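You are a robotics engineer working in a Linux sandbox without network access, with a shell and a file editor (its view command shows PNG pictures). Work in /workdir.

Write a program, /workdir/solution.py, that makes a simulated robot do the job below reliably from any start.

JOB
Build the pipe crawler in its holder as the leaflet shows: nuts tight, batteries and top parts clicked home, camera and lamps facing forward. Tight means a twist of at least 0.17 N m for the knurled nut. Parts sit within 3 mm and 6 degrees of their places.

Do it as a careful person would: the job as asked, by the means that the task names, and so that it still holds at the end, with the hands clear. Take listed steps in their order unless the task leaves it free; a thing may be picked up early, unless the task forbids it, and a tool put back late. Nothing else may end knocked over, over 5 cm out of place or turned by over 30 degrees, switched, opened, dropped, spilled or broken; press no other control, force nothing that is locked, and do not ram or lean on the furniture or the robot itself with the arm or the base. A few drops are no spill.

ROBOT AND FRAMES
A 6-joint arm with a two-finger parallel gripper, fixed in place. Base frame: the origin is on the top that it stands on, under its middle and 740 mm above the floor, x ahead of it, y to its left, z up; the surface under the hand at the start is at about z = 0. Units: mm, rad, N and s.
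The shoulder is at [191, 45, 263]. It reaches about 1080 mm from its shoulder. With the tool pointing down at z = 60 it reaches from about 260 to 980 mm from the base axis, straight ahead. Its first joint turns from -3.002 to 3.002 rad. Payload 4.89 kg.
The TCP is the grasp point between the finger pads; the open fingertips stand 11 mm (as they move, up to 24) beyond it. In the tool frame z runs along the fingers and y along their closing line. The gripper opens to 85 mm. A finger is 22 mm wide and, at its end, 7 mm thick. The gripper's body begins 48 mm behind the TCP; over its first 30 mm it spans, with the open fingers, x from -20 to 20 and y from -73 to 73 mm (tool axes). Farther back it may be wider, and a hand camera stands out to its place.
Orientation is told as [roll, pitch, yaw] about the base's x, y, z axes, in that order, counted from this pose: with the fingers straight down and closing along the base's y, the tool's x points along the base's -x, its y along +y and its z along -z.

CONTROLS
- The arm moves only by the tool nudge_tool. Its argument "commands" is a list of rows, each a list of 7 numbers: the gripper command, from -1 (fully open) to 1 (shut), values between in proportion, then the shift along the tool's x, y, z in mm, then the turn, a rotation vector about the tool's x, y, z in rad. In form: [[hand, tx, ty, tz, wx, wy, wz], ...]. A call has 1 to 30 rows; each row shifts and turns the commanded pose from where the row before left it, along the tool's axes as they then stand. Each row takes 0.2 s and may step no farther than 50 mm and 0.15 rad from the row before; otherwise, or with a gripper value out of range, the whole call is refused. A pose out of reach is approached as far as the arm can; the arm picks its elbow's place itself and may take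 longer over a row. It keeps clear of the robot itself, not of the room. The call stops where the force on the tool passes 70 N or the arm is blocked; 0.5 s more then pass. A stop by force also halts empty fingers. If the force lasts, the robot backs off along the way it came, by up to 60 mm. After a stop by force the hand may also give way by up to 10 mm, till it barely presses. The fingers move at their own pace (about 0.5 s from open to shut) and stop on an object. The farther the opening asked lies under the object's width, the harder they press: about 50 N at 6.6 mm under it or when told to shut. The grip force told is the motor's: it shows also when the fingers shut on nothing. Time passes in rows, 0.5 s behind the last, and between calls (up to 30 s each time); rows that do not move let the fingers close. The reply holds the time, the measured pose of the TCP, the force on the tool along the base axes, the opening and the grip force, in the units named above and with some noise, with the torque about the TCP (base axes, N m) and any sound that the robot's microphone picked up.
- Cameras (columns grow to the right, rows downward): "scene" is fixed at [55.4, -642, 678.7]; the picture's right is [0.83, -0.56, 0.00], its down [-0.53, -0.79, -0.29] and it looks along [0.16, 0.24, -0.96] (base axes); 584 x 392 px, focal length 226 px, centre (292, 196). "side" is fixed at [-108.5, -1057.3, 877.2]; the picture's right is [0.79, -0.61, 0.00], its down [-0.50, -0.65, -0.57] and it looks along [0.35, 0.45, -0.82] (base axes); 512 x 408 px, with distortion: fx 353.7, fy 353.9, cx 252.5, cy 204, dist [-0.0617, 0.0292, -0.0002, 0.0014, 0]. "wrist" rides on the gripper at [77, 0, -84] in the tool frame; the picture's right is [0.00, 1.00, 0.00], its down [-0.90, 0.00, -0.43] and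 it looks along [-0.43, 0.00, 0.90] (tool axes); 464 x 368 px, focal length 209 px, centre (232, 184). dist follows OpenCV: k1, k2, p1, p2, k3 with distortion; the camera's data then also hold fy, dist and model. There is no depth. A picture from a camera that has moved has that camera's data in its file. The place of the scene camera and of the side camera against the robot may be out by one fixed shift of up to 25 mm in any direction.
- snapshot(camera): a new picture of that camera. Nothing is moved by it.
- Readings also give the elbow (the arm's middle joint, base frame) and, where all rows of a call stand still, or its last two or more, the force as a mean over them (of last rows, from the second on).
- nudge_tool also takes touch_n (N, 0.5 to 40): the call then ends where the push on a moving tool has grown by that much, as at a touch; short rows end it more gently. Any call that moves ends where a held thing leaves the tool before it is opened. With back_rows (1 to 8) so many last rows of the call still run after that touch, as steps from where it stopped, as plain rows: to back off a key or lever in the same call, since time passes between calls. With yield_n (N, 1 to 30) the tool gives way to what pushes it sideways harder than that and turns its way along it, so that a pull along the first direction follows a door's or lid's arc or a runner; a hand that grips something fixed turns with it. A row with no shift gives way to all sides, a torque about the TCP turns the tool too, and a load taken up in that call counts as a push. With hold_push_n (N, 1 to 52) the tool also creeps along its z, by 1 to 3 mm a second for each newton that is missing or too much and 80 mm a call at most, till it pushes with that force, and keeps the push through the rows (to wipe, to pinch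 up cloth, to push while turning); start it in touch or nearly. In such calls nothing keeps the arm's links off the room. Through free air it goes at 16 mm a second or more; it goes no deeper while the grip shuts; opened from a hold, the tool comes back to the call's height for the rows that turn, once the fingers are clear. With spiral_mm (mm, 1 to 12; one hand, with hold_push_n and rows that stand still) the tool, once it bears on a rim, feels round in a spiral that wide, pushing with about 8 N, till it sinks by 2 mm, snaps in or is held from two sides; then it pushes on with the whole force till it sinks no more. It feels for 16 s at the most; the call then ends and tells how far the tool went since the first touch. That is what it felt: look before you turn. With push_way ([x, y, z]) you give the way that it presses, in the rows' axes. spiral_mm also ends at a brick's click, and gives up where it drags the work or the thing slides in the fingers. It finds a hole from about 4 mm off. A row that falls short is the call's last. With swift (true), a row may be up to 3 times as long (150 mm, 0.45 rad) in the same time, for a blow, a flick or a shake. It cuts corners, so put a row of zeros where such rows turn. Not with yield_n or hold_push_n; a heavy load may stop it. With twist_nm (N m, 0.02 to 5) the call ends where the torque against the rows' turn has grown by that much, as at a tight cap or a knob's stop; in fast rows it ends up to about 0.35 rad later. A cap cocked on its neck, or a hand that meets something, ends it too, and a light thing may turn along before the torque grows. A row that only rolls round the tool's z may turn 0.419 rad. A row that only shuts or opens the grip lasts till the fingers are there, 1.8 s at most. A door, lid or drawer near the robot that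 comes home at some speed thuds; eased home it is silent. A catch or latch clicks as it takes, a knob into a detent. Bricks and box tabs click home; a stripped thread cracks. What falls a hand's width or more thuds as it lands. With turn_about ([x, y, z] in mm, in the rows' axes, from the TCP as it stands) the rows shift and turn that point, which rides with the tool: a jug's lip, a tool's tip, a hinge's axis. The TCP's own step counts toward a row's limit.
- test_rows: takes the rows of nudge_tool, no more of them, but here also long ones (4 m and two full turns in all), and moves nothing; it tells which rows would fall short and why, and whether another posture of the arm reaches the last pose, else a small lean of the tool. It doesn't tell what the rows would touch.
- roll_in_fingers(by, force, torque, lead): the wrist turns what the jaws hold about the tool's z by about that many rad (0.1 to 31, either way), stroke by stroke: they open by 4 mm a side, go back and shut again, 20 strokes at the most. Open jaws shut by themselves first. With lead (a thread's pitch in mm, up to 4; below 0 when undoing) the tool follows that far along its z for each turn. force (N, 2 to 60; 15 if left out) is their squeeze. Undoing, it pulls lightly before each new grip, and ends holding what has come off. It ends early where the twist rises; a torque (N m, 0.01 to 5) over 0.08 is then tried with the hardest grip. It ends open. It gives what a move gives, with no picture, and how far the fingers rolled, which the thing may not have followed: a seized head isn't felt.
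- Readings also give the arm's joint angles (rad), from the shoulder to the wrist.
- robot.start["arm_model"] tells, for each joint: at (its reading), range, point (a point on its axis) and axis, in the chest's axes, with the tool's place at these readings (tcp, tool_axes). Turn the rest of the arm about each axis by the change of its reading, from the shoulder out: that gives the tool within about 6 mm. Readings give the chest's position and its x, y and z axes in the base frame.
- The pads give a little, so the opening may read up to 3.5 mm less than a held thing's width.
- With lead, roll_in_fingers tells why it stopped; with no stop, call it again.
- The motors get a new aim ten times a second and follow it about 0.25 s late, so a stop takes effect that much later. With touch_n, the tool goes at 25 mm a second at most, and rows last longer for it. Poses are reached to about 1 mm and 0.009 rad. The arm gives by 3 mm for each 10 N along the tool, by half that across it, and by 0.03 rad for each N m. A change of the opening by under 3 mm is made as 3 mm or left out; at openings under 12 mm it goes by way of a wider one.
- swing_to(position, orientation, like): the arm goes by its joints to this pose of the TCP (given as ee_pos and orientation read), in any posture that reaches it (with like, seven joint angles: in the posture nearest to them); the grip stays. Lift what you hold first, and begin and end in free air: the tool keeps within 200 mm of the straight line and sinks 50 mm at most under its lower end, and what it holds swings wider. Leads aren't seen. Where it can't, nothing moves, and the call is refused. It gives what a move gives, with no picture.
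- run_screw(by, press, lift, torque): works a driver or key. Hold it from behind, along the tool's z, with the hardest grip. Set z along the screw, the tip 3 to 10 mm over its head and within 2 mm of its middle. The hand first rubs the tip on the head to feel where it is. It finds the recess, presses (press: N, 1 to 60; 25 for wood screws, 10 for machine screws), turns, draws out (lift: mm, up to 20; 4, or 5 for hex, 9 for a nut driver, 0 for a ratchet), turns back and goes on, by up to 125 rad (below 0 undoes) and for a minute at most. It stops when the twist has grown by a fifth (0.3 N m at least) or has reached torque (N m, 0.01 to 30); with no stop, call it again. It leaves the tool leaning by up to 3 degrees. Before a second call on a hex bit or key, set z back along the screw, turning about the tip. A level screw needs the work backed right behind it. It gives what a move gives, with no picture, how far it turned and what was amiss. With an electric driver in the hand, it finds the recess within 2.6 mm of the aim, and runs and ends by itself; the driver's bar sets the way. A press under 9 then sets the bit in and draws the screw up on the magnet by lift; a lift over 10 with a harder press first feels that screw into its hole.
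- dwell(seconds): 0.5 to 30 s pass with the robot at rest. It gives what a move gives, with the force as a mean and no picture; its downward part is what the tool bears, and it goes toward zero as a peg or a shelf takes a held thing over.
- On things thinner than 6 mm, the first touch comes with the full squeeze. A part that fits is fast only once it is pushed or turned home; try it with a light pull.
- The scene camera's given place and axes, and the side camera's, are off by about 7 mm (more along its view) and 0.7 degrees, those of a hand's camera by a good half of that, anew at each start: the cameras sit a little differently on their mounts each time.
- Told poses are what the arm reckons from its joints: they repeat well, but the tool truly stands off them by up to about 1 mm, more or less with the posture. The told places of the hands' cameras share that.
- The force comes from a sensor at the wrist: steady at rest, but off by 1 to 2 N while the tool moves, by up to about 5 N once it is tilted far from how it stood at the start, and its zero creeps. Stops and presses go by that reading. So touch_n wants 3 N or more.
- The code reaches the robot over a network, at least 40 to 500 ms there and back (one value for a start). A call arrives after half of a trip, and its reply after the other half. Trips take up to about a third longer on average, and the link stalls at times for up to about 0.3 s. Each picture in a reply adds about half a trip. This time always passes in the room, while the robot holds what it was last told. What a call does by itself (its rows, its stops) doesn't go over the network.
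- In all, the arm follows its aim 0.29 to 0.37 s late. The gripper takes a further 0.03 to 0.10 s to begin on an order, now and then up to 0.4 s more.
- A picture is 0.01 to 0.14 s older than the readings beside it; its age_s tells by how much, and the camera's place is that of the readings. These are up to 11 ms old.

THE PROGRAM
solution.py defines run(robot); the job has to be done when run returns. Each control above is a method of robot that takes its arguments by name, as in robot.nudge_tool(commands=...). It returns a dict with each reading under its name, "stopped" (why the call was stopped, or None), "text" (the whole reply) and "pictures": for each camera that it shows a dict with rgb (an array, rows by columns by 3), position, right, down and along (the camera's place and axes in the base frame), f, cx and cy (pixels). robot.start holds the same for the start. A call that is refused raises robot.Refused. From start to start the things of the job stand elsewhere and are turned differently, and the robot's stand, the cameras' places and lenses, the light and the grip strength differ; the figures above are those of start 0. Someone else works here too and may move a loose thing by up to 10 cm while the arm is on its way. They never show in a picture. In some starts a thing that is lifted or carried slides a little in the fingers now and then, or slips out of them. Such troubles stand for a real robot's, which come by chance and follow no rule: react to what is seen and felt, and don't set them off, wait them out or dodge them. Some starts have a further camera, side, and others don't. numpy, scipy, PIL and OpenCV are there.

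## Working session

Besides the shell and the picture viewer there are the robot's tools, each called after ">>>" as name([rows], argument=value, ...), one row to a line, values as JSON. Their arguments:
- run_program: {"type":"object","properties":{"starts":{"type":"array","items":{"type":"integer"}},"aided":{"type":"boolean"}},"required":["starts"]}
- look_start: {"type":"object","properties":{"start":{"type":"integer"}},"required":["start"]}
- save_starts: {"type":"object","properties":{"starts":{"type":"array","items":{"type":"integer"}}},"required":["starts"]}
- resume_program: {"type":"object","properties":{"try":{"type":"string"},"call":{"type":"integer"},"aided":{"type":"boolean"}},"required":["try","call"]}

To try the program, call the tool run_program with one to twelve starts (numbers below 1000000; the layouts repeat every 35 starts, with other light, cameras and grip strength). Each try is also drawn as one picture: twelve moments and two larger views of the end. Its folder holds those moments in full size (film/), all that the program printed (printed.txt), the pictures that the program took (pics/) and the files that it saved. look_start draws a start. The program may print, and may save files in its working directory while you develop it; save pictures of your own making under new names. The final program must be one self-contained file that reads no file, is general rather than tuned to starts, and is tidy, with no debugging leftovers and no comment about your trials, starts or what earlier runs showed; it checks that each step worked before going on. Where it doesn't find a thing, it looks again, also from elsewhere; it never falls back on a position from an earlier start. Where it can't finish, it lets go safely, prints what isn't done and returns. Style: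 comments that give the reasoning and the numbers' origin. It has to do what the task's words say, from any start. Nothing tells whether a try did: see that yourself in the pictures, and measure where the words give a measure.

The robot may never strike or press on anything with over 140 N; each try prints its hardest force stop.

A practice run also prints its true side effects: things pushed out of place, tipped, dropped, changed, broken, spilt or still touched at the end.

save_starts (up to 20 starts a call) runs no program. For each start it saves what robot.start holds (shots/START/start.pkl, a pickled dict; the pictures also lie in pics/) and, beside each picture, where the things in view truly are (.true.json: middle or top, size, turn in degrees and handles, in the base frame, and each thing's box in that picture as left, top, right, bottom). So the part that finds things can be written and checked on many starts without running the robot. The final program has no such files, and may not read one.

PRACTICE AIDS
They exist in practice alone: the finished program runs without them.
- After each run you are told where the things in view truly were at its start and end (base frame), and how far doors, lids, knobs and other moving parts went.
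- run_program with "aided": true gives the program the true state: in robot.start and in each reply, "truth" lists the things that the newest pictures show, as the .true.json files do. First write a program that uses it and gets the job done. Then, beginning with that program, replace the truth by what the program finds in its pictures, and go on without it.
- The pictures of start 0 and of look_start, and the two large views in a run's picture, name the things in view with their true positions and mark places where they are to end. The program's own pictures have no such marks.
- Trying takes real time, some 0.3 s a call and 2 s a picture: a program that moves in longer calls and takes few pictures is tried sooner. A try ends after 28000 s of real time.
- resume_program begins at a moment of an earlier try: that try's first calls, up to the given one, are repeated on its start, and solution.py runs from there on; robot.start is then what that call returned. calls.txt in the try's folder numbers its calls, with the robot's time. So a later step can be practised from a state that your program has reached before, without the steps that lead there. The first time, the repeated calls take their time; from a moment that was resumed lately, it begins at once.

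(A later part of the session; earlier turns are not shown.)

>>> run_program(starts=[448,449,450,451,452,453,454,455,456,457,458,459])

```text
start 448: the program ran to its end; ended at 1355 s after 386 calls; force stops 0; side effects: none; picture: runs/037_start448/film.png
truly, at the start (base frame, mm): wheel axle middle [483.0, -410.0, 33.0], turned 105.0 degrees; wheel axle middle [318.0, -22.0, 33.0], turned 84.0 degrees; gear motor middle [564.0, -118.0, 19.0], turned 123.0 degrees; crawler cover middle [759.0, -160.0, 18.0], turned 45.0 degrees; battery pack middle [464.0, -118.0, 12.0], turned -114.0 degrees; knurled nut middle [636.0, -418.0, 8.0], turned -78.0 degrees; battery pack middle [462.0, -29.0, 12.0], turned 21.0 degrees; knurled nut middle [679.0, -447.0, 8.0], turned 120.0 degrees; camera mast middle [657.0, -520.0, 12.0], turned 108.0 degrees; camera head middle [800.0, -453.0, 16.0], turned 81.0 degrees; head lamp middle [572.0, -517.0, 10.0], turned 35.0 degrees; head lamp middle [607.0, -473.0, 10.0], turned 80.0 degrees; stub antenna middle [621.0, -632.0, 8.0], turned -162.0 degrees; crawler hull middle [559.0, -247.0, 52.0], turned -45.0 degrees; crawler leaflet middle [552.0, 133.0, 133.0], turned -48.0 degrees
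truly, at the end (base frame, mm): wheel axle middle [502.0, -191.0, 38.0], turned 135.0 degrees; wheel axle middle [614.0, -302.0, 38.0], turned 135.0 degrees; gear motor middle [558.0, -248.0, 46.0], turned 135.0 degrees; crawler cover middle [558.0, -248.0, 61.0], turned -45.0 degrees; battery pack middle [532.0, -221.0, 46.0], turned -45.0 degrees; knurled nut middle [516.0, -205.0, 78.0], turned -94.0 degrees; battery pack middle [585.0, -273.0, 46.0], turned -45.0 degrees; knurled nut middle [601.0, -290.0, 78.0], turned 97.0 degrees; camera mast middle [558.0, -248.0, 95.0], turned -46.0 degrees; camera head middle [560.0, -250.0, 131.0], turned -46.0 degrees; head lamp middle [637.0, -305.0, 85.0], turned -45.0 degrees; head lamp middle [614.0, -327.0, 85.0], turned -45.0 degrees; stub antenna middle [492.0, -181.0, 99.0], turned -45.0 degrees; crawler hull middle [558.0, -247.0, 52.0], turned -45.0 degrees; crawler leaflet middle [552.0, 133.0, 133.0], turned -48.0 degrees
head lamp: the fingers missed it
the crawler is built

start 449: the program ran to its end; ended at 1302 s after 373 calls; force stops 0; side effects: none; picture: runs/037_start449/film.png
truly, at the start (base frame, mm): wheel axle middle [351.0, 60.0, 33.0], turned 66.0 degrees; wheel axle middle [312.0, -264.0, 33.0], turned 175.0 degrees; gear motor middle [503.0, -90.0, 19.0], turned -160.0 degrees; crawler cover middle [799.0, -204.0, 18.0], turned -106.0 degrees; battery pack middle [494.0, -361.0, 12.0], turned -96.0 degrees; knurled nut middle [639.0, -382.0, 8.0], turned -146.0 degrees; battery pack middle [598.0, -125.0, 12.0], turned -105.0 degrees; knurled nut middle [658.0, -437.0, 8.0], turned -173.0 degrees; camera mast middle [650.0, -708.0, 12.0], turned -129.0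 degrees; camera head middle [765.0, -527.0, 16.0], turned 56.0 degrees; head lamp middle [813.0, -392.0, 10.0], turned 104.0 degrees; head lamp middle [840.0, -627.0, 10.0], turned 66.0 degrees; stub antenna middle [885.0, -414.0, 8.0], turned 109.0 degrees; crawler hull middle [559.0, -247.0, 52.0], turned -45.0 degrees; crawler leaflet middle [629.0, 98.0, 133.0], turned -42.0 degrees
truly, at the end (base frame, mm): wheel axle middle [616.0, -302.0, 38.0], turned -45.0 degrees; wheel axle middle [503.0, -190.0, 38.0], turned 135.0 degrees; gear motor middle [559.0, -246.0, 46.0], turned -44.0 degrees; crawler cover middle [559.0, -247.0, 61.0], turned -44.0 degrees; battery pack middle [585.0, -273.0, 46.0], turned -45.0 degrees; knurled nut middle [516.0, -205.0, 78.0], turned 177.0 degrees; battery pack middle [532.0, -221.0, 46.0], turned -44.0 degrees; knurled nut middle [601.0, -289.0, 78.0], turned -169.0 degrees; camera mast middle [559.0, -247.0, 95.0], turned -44.0 degrees; camera head middle [561.0, -248.0, 131.0], turned -44.0 degrees; head lamp middle [616.0, -325.0, 85.0], turned -45.0 degrees; head lamp middle [639.0, -302.0, 85.0], turned -45.0 degrees; stub antenna middle [492.0, -181.0, 99.0], turned -134.0 degrees; crawler hull middle [559.0, -247.0, 52.0], turned -45.0 degrees; crawler leaflet middle [629.0, 98.0, 133.0], turned -42.0 degrees
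the crawler is built

start 450: the program ran to its end; ended at 1292 s after 381 calls; force stops 0; side effects: none; picture: runs/037_start450/film.png
truly, at the start (base frame, mm): wheel axle middle [486.0, -220.0, 33.0], turned 52.0 degrees; wheel axle middle [349.0, -23.0, 33.0], turned -6.0 degrees; gear motor middle [442.0, -123.0, 19.0], turned -173.0 degrees; crawler cover middle [850.0, -218.0, 18.0], turned -43.0 degrees; battery pack middle [520.0, 55.0, 12.0], turned -140.0 degrees; knurled nut middle [909.0, -430.0, 8.0], turned 70.0 degrees; battery pack middle [460.0, -331.0, 12.0], turned -5.0 degrees; knurled nut middle [809.0, -486.0, 8.0], turned 132.0 degrees; camera mast middle [704.0, -435.0, 12.0], turned 73.0 degrees; camera head middle [961.0, -380.0, 16.0], turned 136.0 degrees; head lamp middle [751.0, -579.0, 10.0], turned -112.0 degrees; head lamp middle [724.0, -636.0, 10.0], turned -104.0 degrees; stub antenna middle [556.0, -370.0, 8.0], turned 37.0 degrees; crawler hull middle [629.0, -247.0, 52.0], turned -45.0 degrees
truly, at the end (base frame, mm): wheel axle middle [574.0, -191.0, 38.0], turned 135.0 degrees; wheel axle middle [685.0, -305.0, 38.0], turned -46.0 degrees; gear motor middle [630.0, -248.0, 46.0], turned -45.0 degrees; crawler cover middle [629.0, -248.0, 61.0], turned -45.0 degrees; battery pack middle [656.0, -274.0, 46.0], turned 134.0 degrees; knurled nut middle [672.0, -291.0, 78.0], turned 2.0 degrees; battery pack middle [603.0, -222.0, 46.0], turned -45.0 degrees; knurled nut middle [587.0, -206.0, 78.0], turned 140.0 degrees; camera mast middle [629.0, -248.0, 95.0], turned -45.0 degrees; camera head middle [631.0, -250.0, 131.0], turned -46.0 degrees; head lamp middle [685.0, -328.0, 85.0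], turned -45.0 degrees; head lamp middle [708.0, -305.0, 85.0], turned -46.0 degrees; stub antenna middle [563.0, -181.0, 99.0], turned -136.0 degrees; crawler hull middle [629.0, -248.0, 52.0], turned -45.0 degrees; crawler leaflet middle [674.0, 121.0, 133.0], turned -50.0 degrees
the crawler is built

start 451: the program ran to its end; ended at 1145 s after 333 calls; force stops 0; side effects: none; picture: runs/037_start451/film.png
truly, at the start (base frame, mm): wheel axle middle [445.0, -331.0, 33.0], turned 45.0 degrees; wheel axle middle [149.0, -325.0, 33.0], turned -59.0 degrees; gear motor middle [348.0, -296.0, 19.0], turned -30.0 degrees; crawler cover middle [782.0, -516.0, 18.0], turned 77.0 degrees; battery pack middle [602.0, -467.0, 12.0], turned 60.0 degrees; knurled nut middle [498.0, -668.0, 8.0], turned -25.0 degrees; battery pack middle [249.0, -578.0, 12.0], turned 143.0 degrees; knurled nut middle [548.0, -425.0, 8.0], turned 83.0 degrees; camera mast middle [390.0, -572.0, 12.0], turned 86.0 degrees; camera head middle [355.0, -511.0, 17.0], turned -57.0 degrees; head lamp middle [444.0, -871.0, 10.0], turned -158.0 degrees; head lamp middle [713.0, -690.0, 10.0], turned -135.0 degrees; stub antenna middle [553.0, -755.0, 8.0], turned 175.0 degrees; crawler leaflet middle [502.0, -148.0, 133.0], turned -44.0 degrees; crawler hull middle [417.0, -459.0, 52.0], turned -45.0 degrees
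truly, at the end (base frame, mm): wheel axle middle [362.0, -403.0, 38.0], turned 135.0 degrees; wheel axle middle [473.0, -514.0, 38.0], turned -45.0 degrees; gear motor middle [418.0, -459.0, 46.0], turned -45.0 degrees; crawler cover middle [418.0, -460.0, 61.0], turned -45.0 degrees; battery pack middle [444.0, -485.0, 46.0], turned -45.0 degrees; knurled nut middle [460.0, -501.0, 78.0], turned -37.0 degrees; battery pack middle [391.0, -433.0, 46.0], turned 135.0 degrees; knurled nut middle [375.0, -417.0, 78.0], turned 83.0 degrees; camera mast middle [418.0, -460.0, 95.0], turned -135.0 degrees; camera head middle [420.0, -462.0, 131.0], turned -45.0 degrees; head lamp middle [497.0, -517.0, 85.0], turned -45.0 degrees; head lamp middle [474.0, -539.0, 85.0], turned -46.0 degrees; stub antenna middle [352.0, -393.0, 99.0], turned -45.0 degrees; crawler hull middle [418.0, -459.0, 52.0], turned -45.0 degrees; crawler leaflet middle [502.0, -148.0, 133.0], turned -44.0 degrees
the crawler is built

start 452: the program ran to its end; ended at 1340 s after 402 calls; force stops 0; side effects: none; picture: runs/037_start452/film.png
truly, at the start (base frame, mm): wheel axle middle [368.0, -219.0, 33.0], turned 159.0 degrees; wheel axle middle [363.0, -9.0, 33.0], turned -30.0 degrees; gear motor middle [523.0, -30.0, 19.0], turned -60.0 degrees; crawler cover middle [904.0, -312.0, 18.0], turned -40.0 degrees; battery pack middle [479.0, -342.0, 12.0], turned -171.0 degrees; knurled nut middle [495.0, -461.0, 8.0], turned 63.0 degrees; battery pack middle [600.0, -403.0, 12.0], turned 44.0 degrees; knurled nut middle [762.0, -428.0, 8.0], turned -149.0 degrees; camera mast middle [744.0, -297.0, 12.0], turned 126.0 degrees; camera head middle [837.0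, -615.0, 16.0], turned -21.0 degrees; head lamp middle [580.0, -556.0, 10.0], turned 138.0 degrees; head lamp middle [756.0, -162.0, 10.0], turned -111.0 degrees; stub antenna middle [738.0, -583.0, 8.0], turned -53.0 degrees; crawler leaflet middle [662.0, 94.0, 133.0], turned -43.0 degrees; crawler hull middle [594.0, -283.0, 52.0], turned -45.0 degrees
truly, at the end (base frame, mm): wheel axle middle [538.0, -227.0, 38.0], turned 136.0 degrees; wheel axle middle [652.0, -337.0, 38.0], turned -45.0 degrees; gear motor middle [595.0, -283.0, 46.0], turned -44.0 degrees; crawler cover middle [594.0, -282.0, 61.0], turned -45.0 degrees; battery pack middle [568.0, -257.0, 46.0], turned -44.0 degrees; knurled nut middle [552.0, -241.0, 78.0], turned 80.0 degrees; battery pack middle [621.0, -309.0, 46.0], turned -45.0 degrees; knurled nut middle [637.0, -325.0, 78.0], turned -170.0 degrees; camera mast middle [594.0, -282.0, 95.0], turned -45.0 degrees; camera head middle [596.0, -284.0, 131.0], turned -45.0 degrees; head lamp middle [650.0, -362.0, 85.0], turned -45.0 degrees; head lamp middle [673.0, -339.0, 85.0], turned -46.0 degrees; stub antenna middle [528.0, -216.0, 99.0], turned 134.0 degrees; crawler hull middle [595.0, -283.0, 52.0], turned -44.0 degrees; crawler leaflet middle [662.0, 94.0, 133.0], turned -43.0 degrees
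antenna: it slipped from the grip
the crawler is built

start 453: the program ran to its end; ended at 1191 s after 344 calls; force stops 0; side effects: none; picture: runs/037_start453/film.png
truly, at the start (base frame, mm): wheel axle middle [169.0, -366.0, 33.0], turned 161.0 degrees; wheel axle middle [321.0, -474.0, 33.0], turned -159.0 degrees; gear motor middle [269.0, -209.0, 19.0], turned -161.0 degrees; crawler cover middle [786.0, -564.0, 18.0], turned 46.0 degrees; battery pack middle [432.0, -573.0, 12.0], turned 135.0 degrees; knurled nut middle [516.0, -750.0, 8.0], turned -111.0 degrees; battery pack middle [458.0, -189.0, 12.0], turned -146.0 degrees; knurled nut middle [552.0, -524.0, 8.0], turned 135.0 degrees; camera mast middle [807.0, -710.0, 12.0], turned -57.0 degrees; camera head middle [694.0, -417.0, 16.0], turned 98.0 degrees; head lamp middle [412.0, -701.0, 10.0], turned -153.0 degrees; head lamp middle [596.0, -330.0, 10.0], turned 71.0 degrees; stub antenna middle [634.0, -468.0, 8.0], turned 37.0 degrees; crawler hull middle [488.0, -389.0, 52.0], turned -45.0 degrees; crawler leaflet middle [549.0, -38.0, 133.0], turned -47.0 degrees
truly, at the end (base frame, mm): wheel axle middle [545.0, -444.0, 38.0], turned 136.0 degrees; wheel axle middle [434.0, -332.0, 38.0], turned -45.0 degrees; gear motor middle [489.0, -389.0, 46.0], turned 135.0 degrees; crawler cover middle [489.0, -388.0, 61.0], turned -45.0 degrees; battery pack middle [515.0, -415.0, 46.0], turned -45.0 degrees; knurled nut middle [531.0, -431.0, 78.0], turned -122.0 degrees; battery pack middle [463.0, -363.0, 46.0], turned -45.0 degrees; knurled nut middle [446.0, -346.0, 78.0], turned 53.0 degrees; camera mast middle [489.0, -388.0, 95.0], turned -135.0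 degrees; camera head middle [491.0, -390.0, 131.0], turned -45.0 degrees; head lamp middle [569.0, -445.0, 85.0], turned -45.0 degrees; head lamp middle [546.0, -467.0, 85.0], turned -46.0 degrees; stub antenna middle [423.0, -322.0, 99.0], turned -46.0 degrees; crawler hull middle [489.0, -389.0, 52.0], turned -45.0 degrees; crawler leaflet middle [549.0, -38.0, 133.0], turned -47.0 degrees
the crawler is built

start 454: the program ran to its end; ended at 1337 s after 375 calls; force stops 0; side effects: none; picture: runs/037_start454/film.png
truly, at the start (base frame, mm): wheel axle middle [499.0, -442.0, 33.0], turned -59.0 degrees; wheel axle middle [248.0, -159.0, 33.0], turned 57.0 degrees; gear motor middle [580.0, -96.0, 19.0], turned 113.0 degrees; crawler cover middle [878.0, -344.0, 18.0], turned -60.0 degrees; battery pack middle [666.0, -145.0, 12.0], turned 25.0 degrees; knurled nut middle [708.0, -658.0, 8.0], turned 31.0 degrees; battery pack middle [419.0, -16.0, 12.0], turned 136.0 degrees; knurled nut middle [685.0, -249.0, 8.0], turned -96.0 degrees; camera mast middle [748.0, -382.0, 12.0], turned -70.0 degrees; camera head middle [700.0, -465.0, 16.0], turned -139.0 degrees; head lamp middle [792.0, -556.0, 10.0], turned 171.0 degrees; head lamp middle [614.0, -441.0, 10.0], turned 96.0 degrees; stub antenna middle [869.0, -652.0, 8.0], turned -19.0 degrees; crawler hull middle [559.0, -247.0, 52.0], turned -45.0 degrees
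truly, at the end (base frame, mm): wheel axle middle [501.0, -193.0, 38.0], turned -44.0 degrees; wheel axle middle [615.0, -302.0, 38.0], turned 136.0 degrees; gear motor middle [558.0, -247.0, 46.0], turned 136.0 degrees; crawler cover middle [558.0, -247.0, 61.0], turned -44.0 degrees; battery pack middle [532.0, -221.0, 46.0], turned -44.0 degrees; knurled nut middle [602.0, -289.0, 78.0], turned 40.0 degrees; battery pack middle [585.0, -273.0, 46.0], turned 136.0 degrees; knurled nut middle [515.0, -205.0, 78.0], turned 133.0 degrees; camera mast middle [558.0, -247.0, 95.0], turned -44.0 degrees; camera head middle [560.0, -248.0, 132.0], turned -41.0 degrees; head lamp middle [638.0, -302.0, 85.0], turned -46.0 degrees; head lamp middle [616.0, -325.0, 85.0], turned -44.0 degrees; stub antenna middle [491.0, -182.0, 99.0], turned -44.0 degrees; crawler hull middle [559.0, -247.0, 52.0], turned -44.0 degrees; crawler leaflet middle [719.0, 11.0, 133.0], turned -42.0 degrees
the crawler is built

start 455: the program ran to its end; ended at 1323 s after 371 calls; force stops 0; side effects: none; picture: runs/037_start455/film.png
truly, at the start (base frame, mm): wheel axle middle [282.0, -315.0, 33.0], turned -26.0 degrees; wheel axle middle [280.0, -129.0, 33.0], turned -43.0 degrees; gear motor middle [404.0, -204.0, 19.0], turned -112.0 degrees; crawler cover middle [442.0, -757.0, 18.0], turned 70.0 degrees; battery pack middle [162.0, -249.0, 12.0], turned 12.0 degrees; knurled nut middle [256.0, -716.0, 8.0], turned -70.0 degrees; battery pack middle [398.0, -365.0, 12.0], turned -35.0 degrees; knurled nut middle [206.0, -747.0, 8.0], turned 58.0 degrees; camera mast middle [296.0, -809.0, 12.0], turned -97.0 degrees; camera head middle [186.0, -633.0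, 16.0], turned 47.0 degrees; head lamp middle [391.0, -500.0, 10.0], turned -178.0 degrees; head lamp middle [376.0, -590.0, 10.0], turned 89.0 degrees; stub antenna middle [80.0, -965.0, 8.0], turned 138.0 degrees; crawler leaflet middle [565.0, -300.0, 133.0], turned -88.0 degrees; crawler hull middle [270.0, -520.0, 52.0], turned -90.0 degrees
truly, at the end (base frame, mm): wheel axle middle [268.0, -441.0, 38.0], turned -89.0 degrees; wheel axle middle [270.0, -599.0, 38.0], turned -89.0 degrees; gear motor middle [270.0, -520.0, 46.0], turned -89.0 degrees; crawler cover middle [270.0, -520.0, 61.0], turned -90.0 degrees; battery pack middle [271.0, -557.0, 46.0], turned -90.0 degrees; knurled nut middle [269.0, -460.0, 78.0], turned -77.0 degrees; battery pack middle [270.0, -483.0, 46.0], turned -89.0 degrees; knurled nut middle [271.0, -580.0, 78.0], turned 52.0 degrees; camera mast middle [270.0, -520.0, 95.0], turned -90.0 degrees; camera head middle [270.0, -522.0, 131.0], turned -90.0 degrees; head lamp middle [286.0, -616.0, 85.0], turned -91.0 degrees; head lamp middle [254.0, -616.0, 85.0], turned -90.0 degrees; stub antenna middle [269.0, -426.0, 99.0], turned -90.0 degrees; crawler hull middle [270.0, -520.0, 52.0], turned -89.0 degrees; crawler leaflet middle [565.0, -300.0, 133.0], turned -88.0 degrees
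the crawler is built

start 456: the program ran to its end; ended at 1474 s after 411 calls; force stops 0; side effects: none; picture: runs/037_start456/film.png
truly, at the start (base frame, mm): wheel axle middle [473.0, -435.0, 33.0], turned -21.0 degrees; wheel axle middle [454.0, -98.0, 33.0], turned 135.0 degrees; gear motor middle [488.0, -10.0, 19.0], turned -33.0 degrees; crawler cover middle [625.0, -534.0, 18.0], turned -139.0 degrees; battery pack middle [315.0, -80.0, 12.0], turned 158.0 degrees; knurled nut middle [726.0, -529.0, 8.0], turned -65.0 degrees; battery pack middle [473.0, -284.0, 12.0], turned -24.0 degrees; knurled nut middle [759.0, -575.0, 8.0], turned 49.0 degrees; camera mast middle [893.0, -544.0, 12.0], turned -94.0 degrees; camera head middle [778.0, -394.0, 16.0], turned -47.0 degrees; head lamp middle [709.0, -224.0, 10.0], turned -178.0 degrees; head lamp middle [762.0, -669.0, 10.0], turned 75.0 degrees; stub antenna middle [888.0, -271.0, 8.0], turned 154.0 degrees; crawler hull middle [594.0, -283.0, 52.0], turned -45.0 degrees
truly, at the end (base frame, mm): wheel axle middle [649.0, -338.0, 38.0], turned -45.0 degrees; wheel axle middle [540.0, -226.0, 38.0], turned -46.0 degrees; gear motor middle [594.0, -283.0, 46.0], turned -46.0 degrees; crawler cover middle [594.0, -282.0, 61.0], turned -46.0 degrees; battery pack middle [620.0, -309.0, 46.0], turned 135.0 degrees; knurled nut middle [552.0, -240.0, 78.0], turned -73.0 degrees; battery pack middle [568.0, -256.0, 46.0], turned -46.0 degrees; knurled nut middle [636.0, -326.0, 78.0], turned 40.0 degrees; camera mast middle [594.0, -282.0, 95.0], turned -46.0 degrees; camera head middle [596.0, -284.0, 131.0], turned -46.0 degrees; head lamp middle [650.0, -362.0,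 85.0], turned -45.0 degrees; head lamp middle [673.0, -340.0, 85.0], turned -46.0 degrees; stub antenna middle [529.0, -215.0, 99.0], turned -45.0 degrees; crawler hull middle [594.0, -283.0, 52.0], turned -46.0 degrees; crawler leaflet middle [648.0, 35.0, 133.0], turned -45.0 degrees
wheel axle: the fingers missed it
camera mast: it slipped from the grip
the crawler is built

start 457: the program ran to its end; ended at 1421 s after 396 calls; force stops 0; side effects: none; picture: runs/037_start457/film.png
truly, at the start (base frame, mm): wheel axle middle [398.0, -18.0, 33.0], turned -37.0 degrees; wheel axle middle [241.0, -120.0, 33.0], turned -20.0 degrees; gear motor middle [563.0, -128.0, 19.0], turned -83.0 degrees; crawler cover middle [847.0, 42.0, 18.0], turned 89.0 degrees; battery pack middle [430.0, -205.0, 12.0], turned -33.0 degrees; knurled nut middle [560.0, 56.0, 8.0], turned 48.0 degrees; battery pack middle [469.0, 103.0, 12.0], turned -69.0 degrees; knurled nut middle [516.0, -255.0, 8.0], turned 159.0 degrees; camera mast middle [995.0, 2.0, 12.0], turned 42.0 degrees; camera head middle [884.0, -289.0, 16.0], turned -28.0 degrees; head lamp middle [945.0, -134.0, 10.0], turned -102.0 degrees; head lamp middle [696.0, -144.0, 10.0], turned -9.0 degrees; stub antenna middle [789.0, -269.0, 8.0], turned 55.0 degrees; crawler hull middle [620.0, -30.0, 52.0], turned 0.0 degrees
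truly, at the end (base frame, mm): wheel axle middle [541.0, -31.0, 38.0], turned 0.0 degrees; wheel axle middle [699.0, -29.0, 38.0], turned 0.0 degrees; gear motor middle [620.0, -30.0, 46.0], turned -180.0 degrees; crawler cover middle [621.0, -29.0, 61.0], turned 0.0 degrees; battery pack middle [658.0, -29.0, 46.0], turned 0.0 degrees; knurled nut middle [561.0, -30.0, 78.0], turned 41.0 degrees; battery pack middle [584.0, -30.0, 46.0], turned 0.0 degrees; knurled nut middle [681.0, -29.0, 78.0], turned 163.0 degrees; camera mast middle [621.0, -29.0, 95.0], turned -90.0 degrees; camera head middle [623.0, -29.0, 131.0], turned -1.0 degrees; head lamp middle [717.0, -13.0, 85.0], turned -1.0 degrees; head lamp middle [717.0, -45.0, 85.0], turned -1.0 degrees; stub antenna middle [527.0, -29.0, 99.0], turned -90.0 degrees; crawler hull middle [621.0, -29.0, 52.0], turned 0.0 degrees; crawler leaflet middle [387.0, 264.0, 133.0], turned -1.0 degrees
camera mast: it slipped from the grip
camera mast: it slipped from the grip
the crawler is built

start 458: the program ran to its end; ended at 1306 s after 370 calls; force stops 0; side effects: none; picture: runs/037_start458/film.png
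truly, at the start (base frame, mm): wheel axle middle [617.0, -94.0, 33.0], turned -113.0 degrees; wheel axle middle [350.0, 40.0, 33.0], turned -144.0 degrees; gear motor middle [488.0, 129.0, 19.0], turned 90.0 degrees; crawler cover middle [716.0, -397.0, 18.0], turned -140.0 degrees; battery pack middle [257.0, -57.0, 12.0], turned -25.0 degrees; knurled nut middle [418.0, -125.0, 8.0], turned 115.0 degrees; battery pack middle [353.0, 153.0, 12.0], turned 3.0 degrees; knurled nut middle [524.0, -567.0, 8.0], turned 5.0 degrees; camera mast middle [384.0, -238.0, 12.0], turned -25.0 degrees; camera head middle [796.0, -484.0, 16.0], turned 89.0 degrees; head lamp middle [889.0, -189.0, 10.0], turned -80.0 degrees; head lamp middle [504.0, -314.0, 10.0], turned 57.0 degrees; stub antenna middle [475.0, -264.0, 8.0], turned 15.0 degrees; crawler leaflet middle [633.0, 186.0, 133.0], turned -45.0 degrees; crawler hull middle [559.0, -177.0, 52.0], turned -45.0 degrees; sanding block middle [396.0, 481.0, 15.0], turned -33.0 degrees
truly, at the end (base frame, mm): wheel axle middle [502.0, -121.0, 38.0], turned -45.0 degrees; wheel axle middle [615.0, -231.0, 38.0], turned 135.0 degrees; gear motor middle [557.0, -176.0, 46.0], turned 135.0 degrees; crawler cover middle [558.0, -177.0, 61.0], turned -45.0 degrees; battery pack middle [532.0, -151.0, 46.0], turned -45.0 degrees; knurled nut middle [515.0, -134.0, 78.0], turned 17.0 degrees; battery pack middle [584.0, -203.0, 46.0], turned -45.0 degrees; knurled nut middle [600.0, -219.0, 78.0], turned 20.0 degrees; camera mast middle [558.0, -177.0, 95.0], turned 135.0 degrees; camera head middle [560.0, -179.0, 131.0], turned -45.0 degrees; head lamp middle [637.0, -234.0, 85.0], turned -45.0 degrees; head lamp middle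 [615.0, -257.0, 85.0], turned -47.0 degrees; stub antenna middle [492.0, -111.0, 99.0], turned 136.0 degrees; crawler hull middle [558.0, -177.0, 52.0], turned -45.0 degrees; crawler leaflet middle [633.0, 186.0, 133.0], turned -45.0 degrees
the crawler is built

start 459: the program ran to its end; ended at 1545 s after 462 calls; force stops 0; side effects: none; picture: runs/037_start459/film.png
truly, at the start (base frame, mm): wheel axle middle [314.0, -293.0, 33.0], turned -121.0 degrees; wheel axle middle [322.0, -142.0, 33.0], turned -54.0 degrees; gear motor middle [530.0, -11.0, 19.0], turned -4.0 degrees; crawler cover middle [958.0, -329.0, 18.0], turned -78.0 degrees; battery pack middle [479.0, -129.0, 12.0], turned 149.0 degrees; knurled nut middle [431.0, -240.0, 8.0], turned -43.0 degrees; battery pack middle [464.0, -442.0, 12.0], turned 58.0 degrees; knurled nut middle [495.0, -331.0, 8.0], turned 20.0 degrees; camera mast middle [723.0, -687.0, 12.0], turned -6.0 degrees; camera head middle [690.0, -217.0, 16.0], turned 129.0 degrees; head lamp middle [728.0, -300.0, 10.0], turned 145.0 degrees; head lamp middle [785.0, -409.0, 10.0], turned -171.0 degrees; stub antenna middle [542.0, -522.0, 8.0], turned 134.0 degrees; crawler hull middle [594.0, -283.0, 52.0], turned -45.0 degrees
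truly, at the end (base frame, mm): wheel axle middle [649.0, -338.0, 38.0], turned -45.0 degrees; wheel axle middle [537.0, -227.0, 38.0], turned -45.0 degrees; gear motor middle [594.0, -282.0, 46.0], turned 135.0 degrees; crawler cover middle [594.0, -282.0, 61.0], turned -45.0 degrees; battery pack middle [568.0, -256.0, 46.0], turned 136.0 degrees; knurled nut middle [637.0, -325.0, 78.0], turned -36.0 degrees; battery pack middle [620.0, -309.0, 46.0], turned 135.0 degrees; knurled nut middle [552.0, -240.0, 78.0], turned 19.0 degrees; camera mast middle [594.0, -282.0, 95.0], turned 45.0 degrees; camera head middle [595.0, -283.0, 131.0], turned -44.0 degrees; head lamp middle [651.0, -361.0, 85.0], turned -45.0 degrees; head lamp middle [673.0, -338.0, 85.0], turned -44.0 degrees; stub antenna middle [527.0, -216.0, 99.0], turned 46.0 degrees; crawler hull middle [594.0, -282.0, 52.0], turned -45.0 degrees; crawler leaflet middle [716.0, 24.0, 133.0], turned -48.0 degrees
cover: it slipped from the grip
camera mast: it slipped from the grip
antenna: it slipped from the grip
the crawler is built
```

```bash
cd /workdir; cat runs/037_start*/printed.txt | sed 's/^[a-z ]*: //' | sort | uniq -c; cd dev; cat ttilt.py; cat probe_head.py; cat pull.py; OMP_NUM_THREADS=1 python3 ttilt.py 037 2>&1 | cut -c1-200
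```

```text
      7 it slipped from the grip
     12 the crawler is built
      2 the fingers missed it
exec(open('/workdir/dev/load.py').read())
import json
from PIL import Image
def last_views(folder,n=3):
    out=[]
    for f in sorted(glob.glob(folder+'/pics/*_wrist.json'))[-n:]:
        p=json.load(open(f)); p['rgb']=np.array(Image.open(f[:-5]+'.png').convert('RGB'))
        for k in ('position','right','down','along'): p[k]=np.array(p[k])
        out.append(p)
    return out
def measure(folder,s):
    st=start(s%35); cit=inverse(Hand(type('R',(),{'start':st})).pose)@camera_pose(st['pictures']['wrist'])
    views=[]
    for p in last_views(folder):
        tool=camera_pose(p)@inverse(cit)
        views.append(View(p,np.eye(4),[Thing(gripper_shape(85),tool)]))
    T=[t for t in truth(s%35) if t['name']=='crawler hull']
    if not T: return None
    H=truth_pose(T[0]); H[2,3]=0
    top=functools.reduce(lambda sh,st_: sh.joined(st_[0].shape,st_[1]),[x for x in STEPS[5:] if x[0] is not HEADS][1:],Shape([(c,apply(STEPS[5][1],p)) for c,p in COVER.solids],[(c,apply(STEPS[5][1],p)) for c,p in COVER.marks]))
    head=Thing(HEAD,H@STEPS[9][1]); base=Thing(top,H)
    for _ in range(2): sh=fit(base,views,np.array([3,3,0.3,0.005,0.005,0.03]),[head],reaches=(6,4,3,2,1.5,1.5),mounting=MOUNTING)
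    head.pose=base.pose@STEPS[9][1]; nominal=head.pose
    sh2=fit(head,views,np.array([3,3,3,0.15,0.15,0.15]),[],reaches=(4,3,2,1.5,1.5,1.5))
    d=inverse(nominal)@head.pose
    return sh,sh2,d[:3,3],turn_vector(d)/DEG,views,head,base
if __name__=='__main__' and len(sys.argv)>1:
    for folder in sorted(glob.glob('/workdir/runs/'+sys.argv[1]+'_start*')):
        s=int(folder.split('start')[-1]); r=measure(folder,s)
        if r is None: print(s,'no hull truth'); continue
        print(s,'%.2f %.2f'%r[:2],r[2],r[3],'total %.1f'%np.linalg.norm(r[3]))

def brief(o):
    keep = [l for l in o['text'].split('\n') if l.split(':')[0] not in ('joint angles', 'elbow', 'chest position', 'chest axes', 'truth') and not l.startswith('joints allow')]
    return ' | '.join(keep)[:520]
def truth(robot, name):
    o = robot.snapshot(camera='wrist')
    return [(t['centre'], t.get('tilt'), t.get('yaw'), t.get('turn')) for t in o['truth'] if t['name'] in name]


# ======================= probe: is each top part fast at the end?
np.set_printoptions(suppress=True, precision=2, linewidth=200)
def run(robot):
    print([l for l in robot.start['text'].split('\n') if l.startswith(('heard', 't:'))])
    s = dict(robot.start)
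    if 'finger_gap' not in s:
        s = robot.dwell(seconds=0.5)
    class R:
        start = s; Refused = robot.Refused; nudge_tool = robot.nudge_tool
    hand = Hand(R)
    def heads():
        T = robot.snapshot(camera='wrist')['truth']
        return [t for t in T if t['name'] == 'camera head'][0], [(t['name'], t['centre'], t.get('tilt'), t['yaw']) for t in T if t['name'] in ('camera head', 'camera mast', 'crawler hull', 'crawler cover')]
    t, rest = heads(); print(rest)
    if hand.gap < 80: return
    P = truth_pose(t); top = P[:3, 3] + (13 + fingertip(32)) * Z
    y = P[:3, 1] * np.sign(P[:3, 1] @ hand.pose[:3, 1])
    end = frame(y, -Z, top)
    hand.go(shift(z=70) @ end, step=25); hand.opening = 50
    print('touched', hand.feel(end))
    hand.rows([end] * 4); print('free', hand.reply['contact_force'])
    hand.clasp(); hand.rows([hand.aim] * 4); print('gap', hand.gap, hand.reply['contact_force'], heads()[1])
    start = hand.aim
    for up in (2, 4, 7, 12):
        hand.rows(paced([hand.aim, shift(z=up) @ start], 2) + [shift(z=up) @ start] * 4)
        print(up, hand.reply['contact_force'], heads()[1])
    hand.touch(start); hand.grip(50); hand.go(shift(z=70) @ end, step=25); print(heads()[1])
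448 0.78 0.80 [ 0.42 -0.05 -0.39] [ 0.27 -0.8  -0.32] total 0.9
449 no hull truth
450 no hull truth
451 no hull truth
452 0.72 0.71 [-0.39 -0.13 -0.18] [ 0.2   1.09 -0.16] total 1.1
453 0.79 0.81 [ 0.62  0.2  -0.05] [ 0.02 -0.74  0.19] total 0.8
454 0.79 0.80 [ 0.3  -0.17  0.83] [-1.6  -0.6   2.38] total 2.9
455 0.60 0.64 [ 0.18 -0.22  0.12] [-0.2   0.51 -0.16] total 0.6
456 0.77 0.77 [ 0.01  0.19 -0.18] [-0.27  0.17 -0.72] total 0.8
457 no hull truth
458 0.61 0.61 [-0.29  0.25 -0.11] [ 0.26  1.15 -0.25] total 1.2
459 0.59 0.62 [-1.04 -0.32 -0.24] [-0.57  1.33  0.05] total 1.4
```

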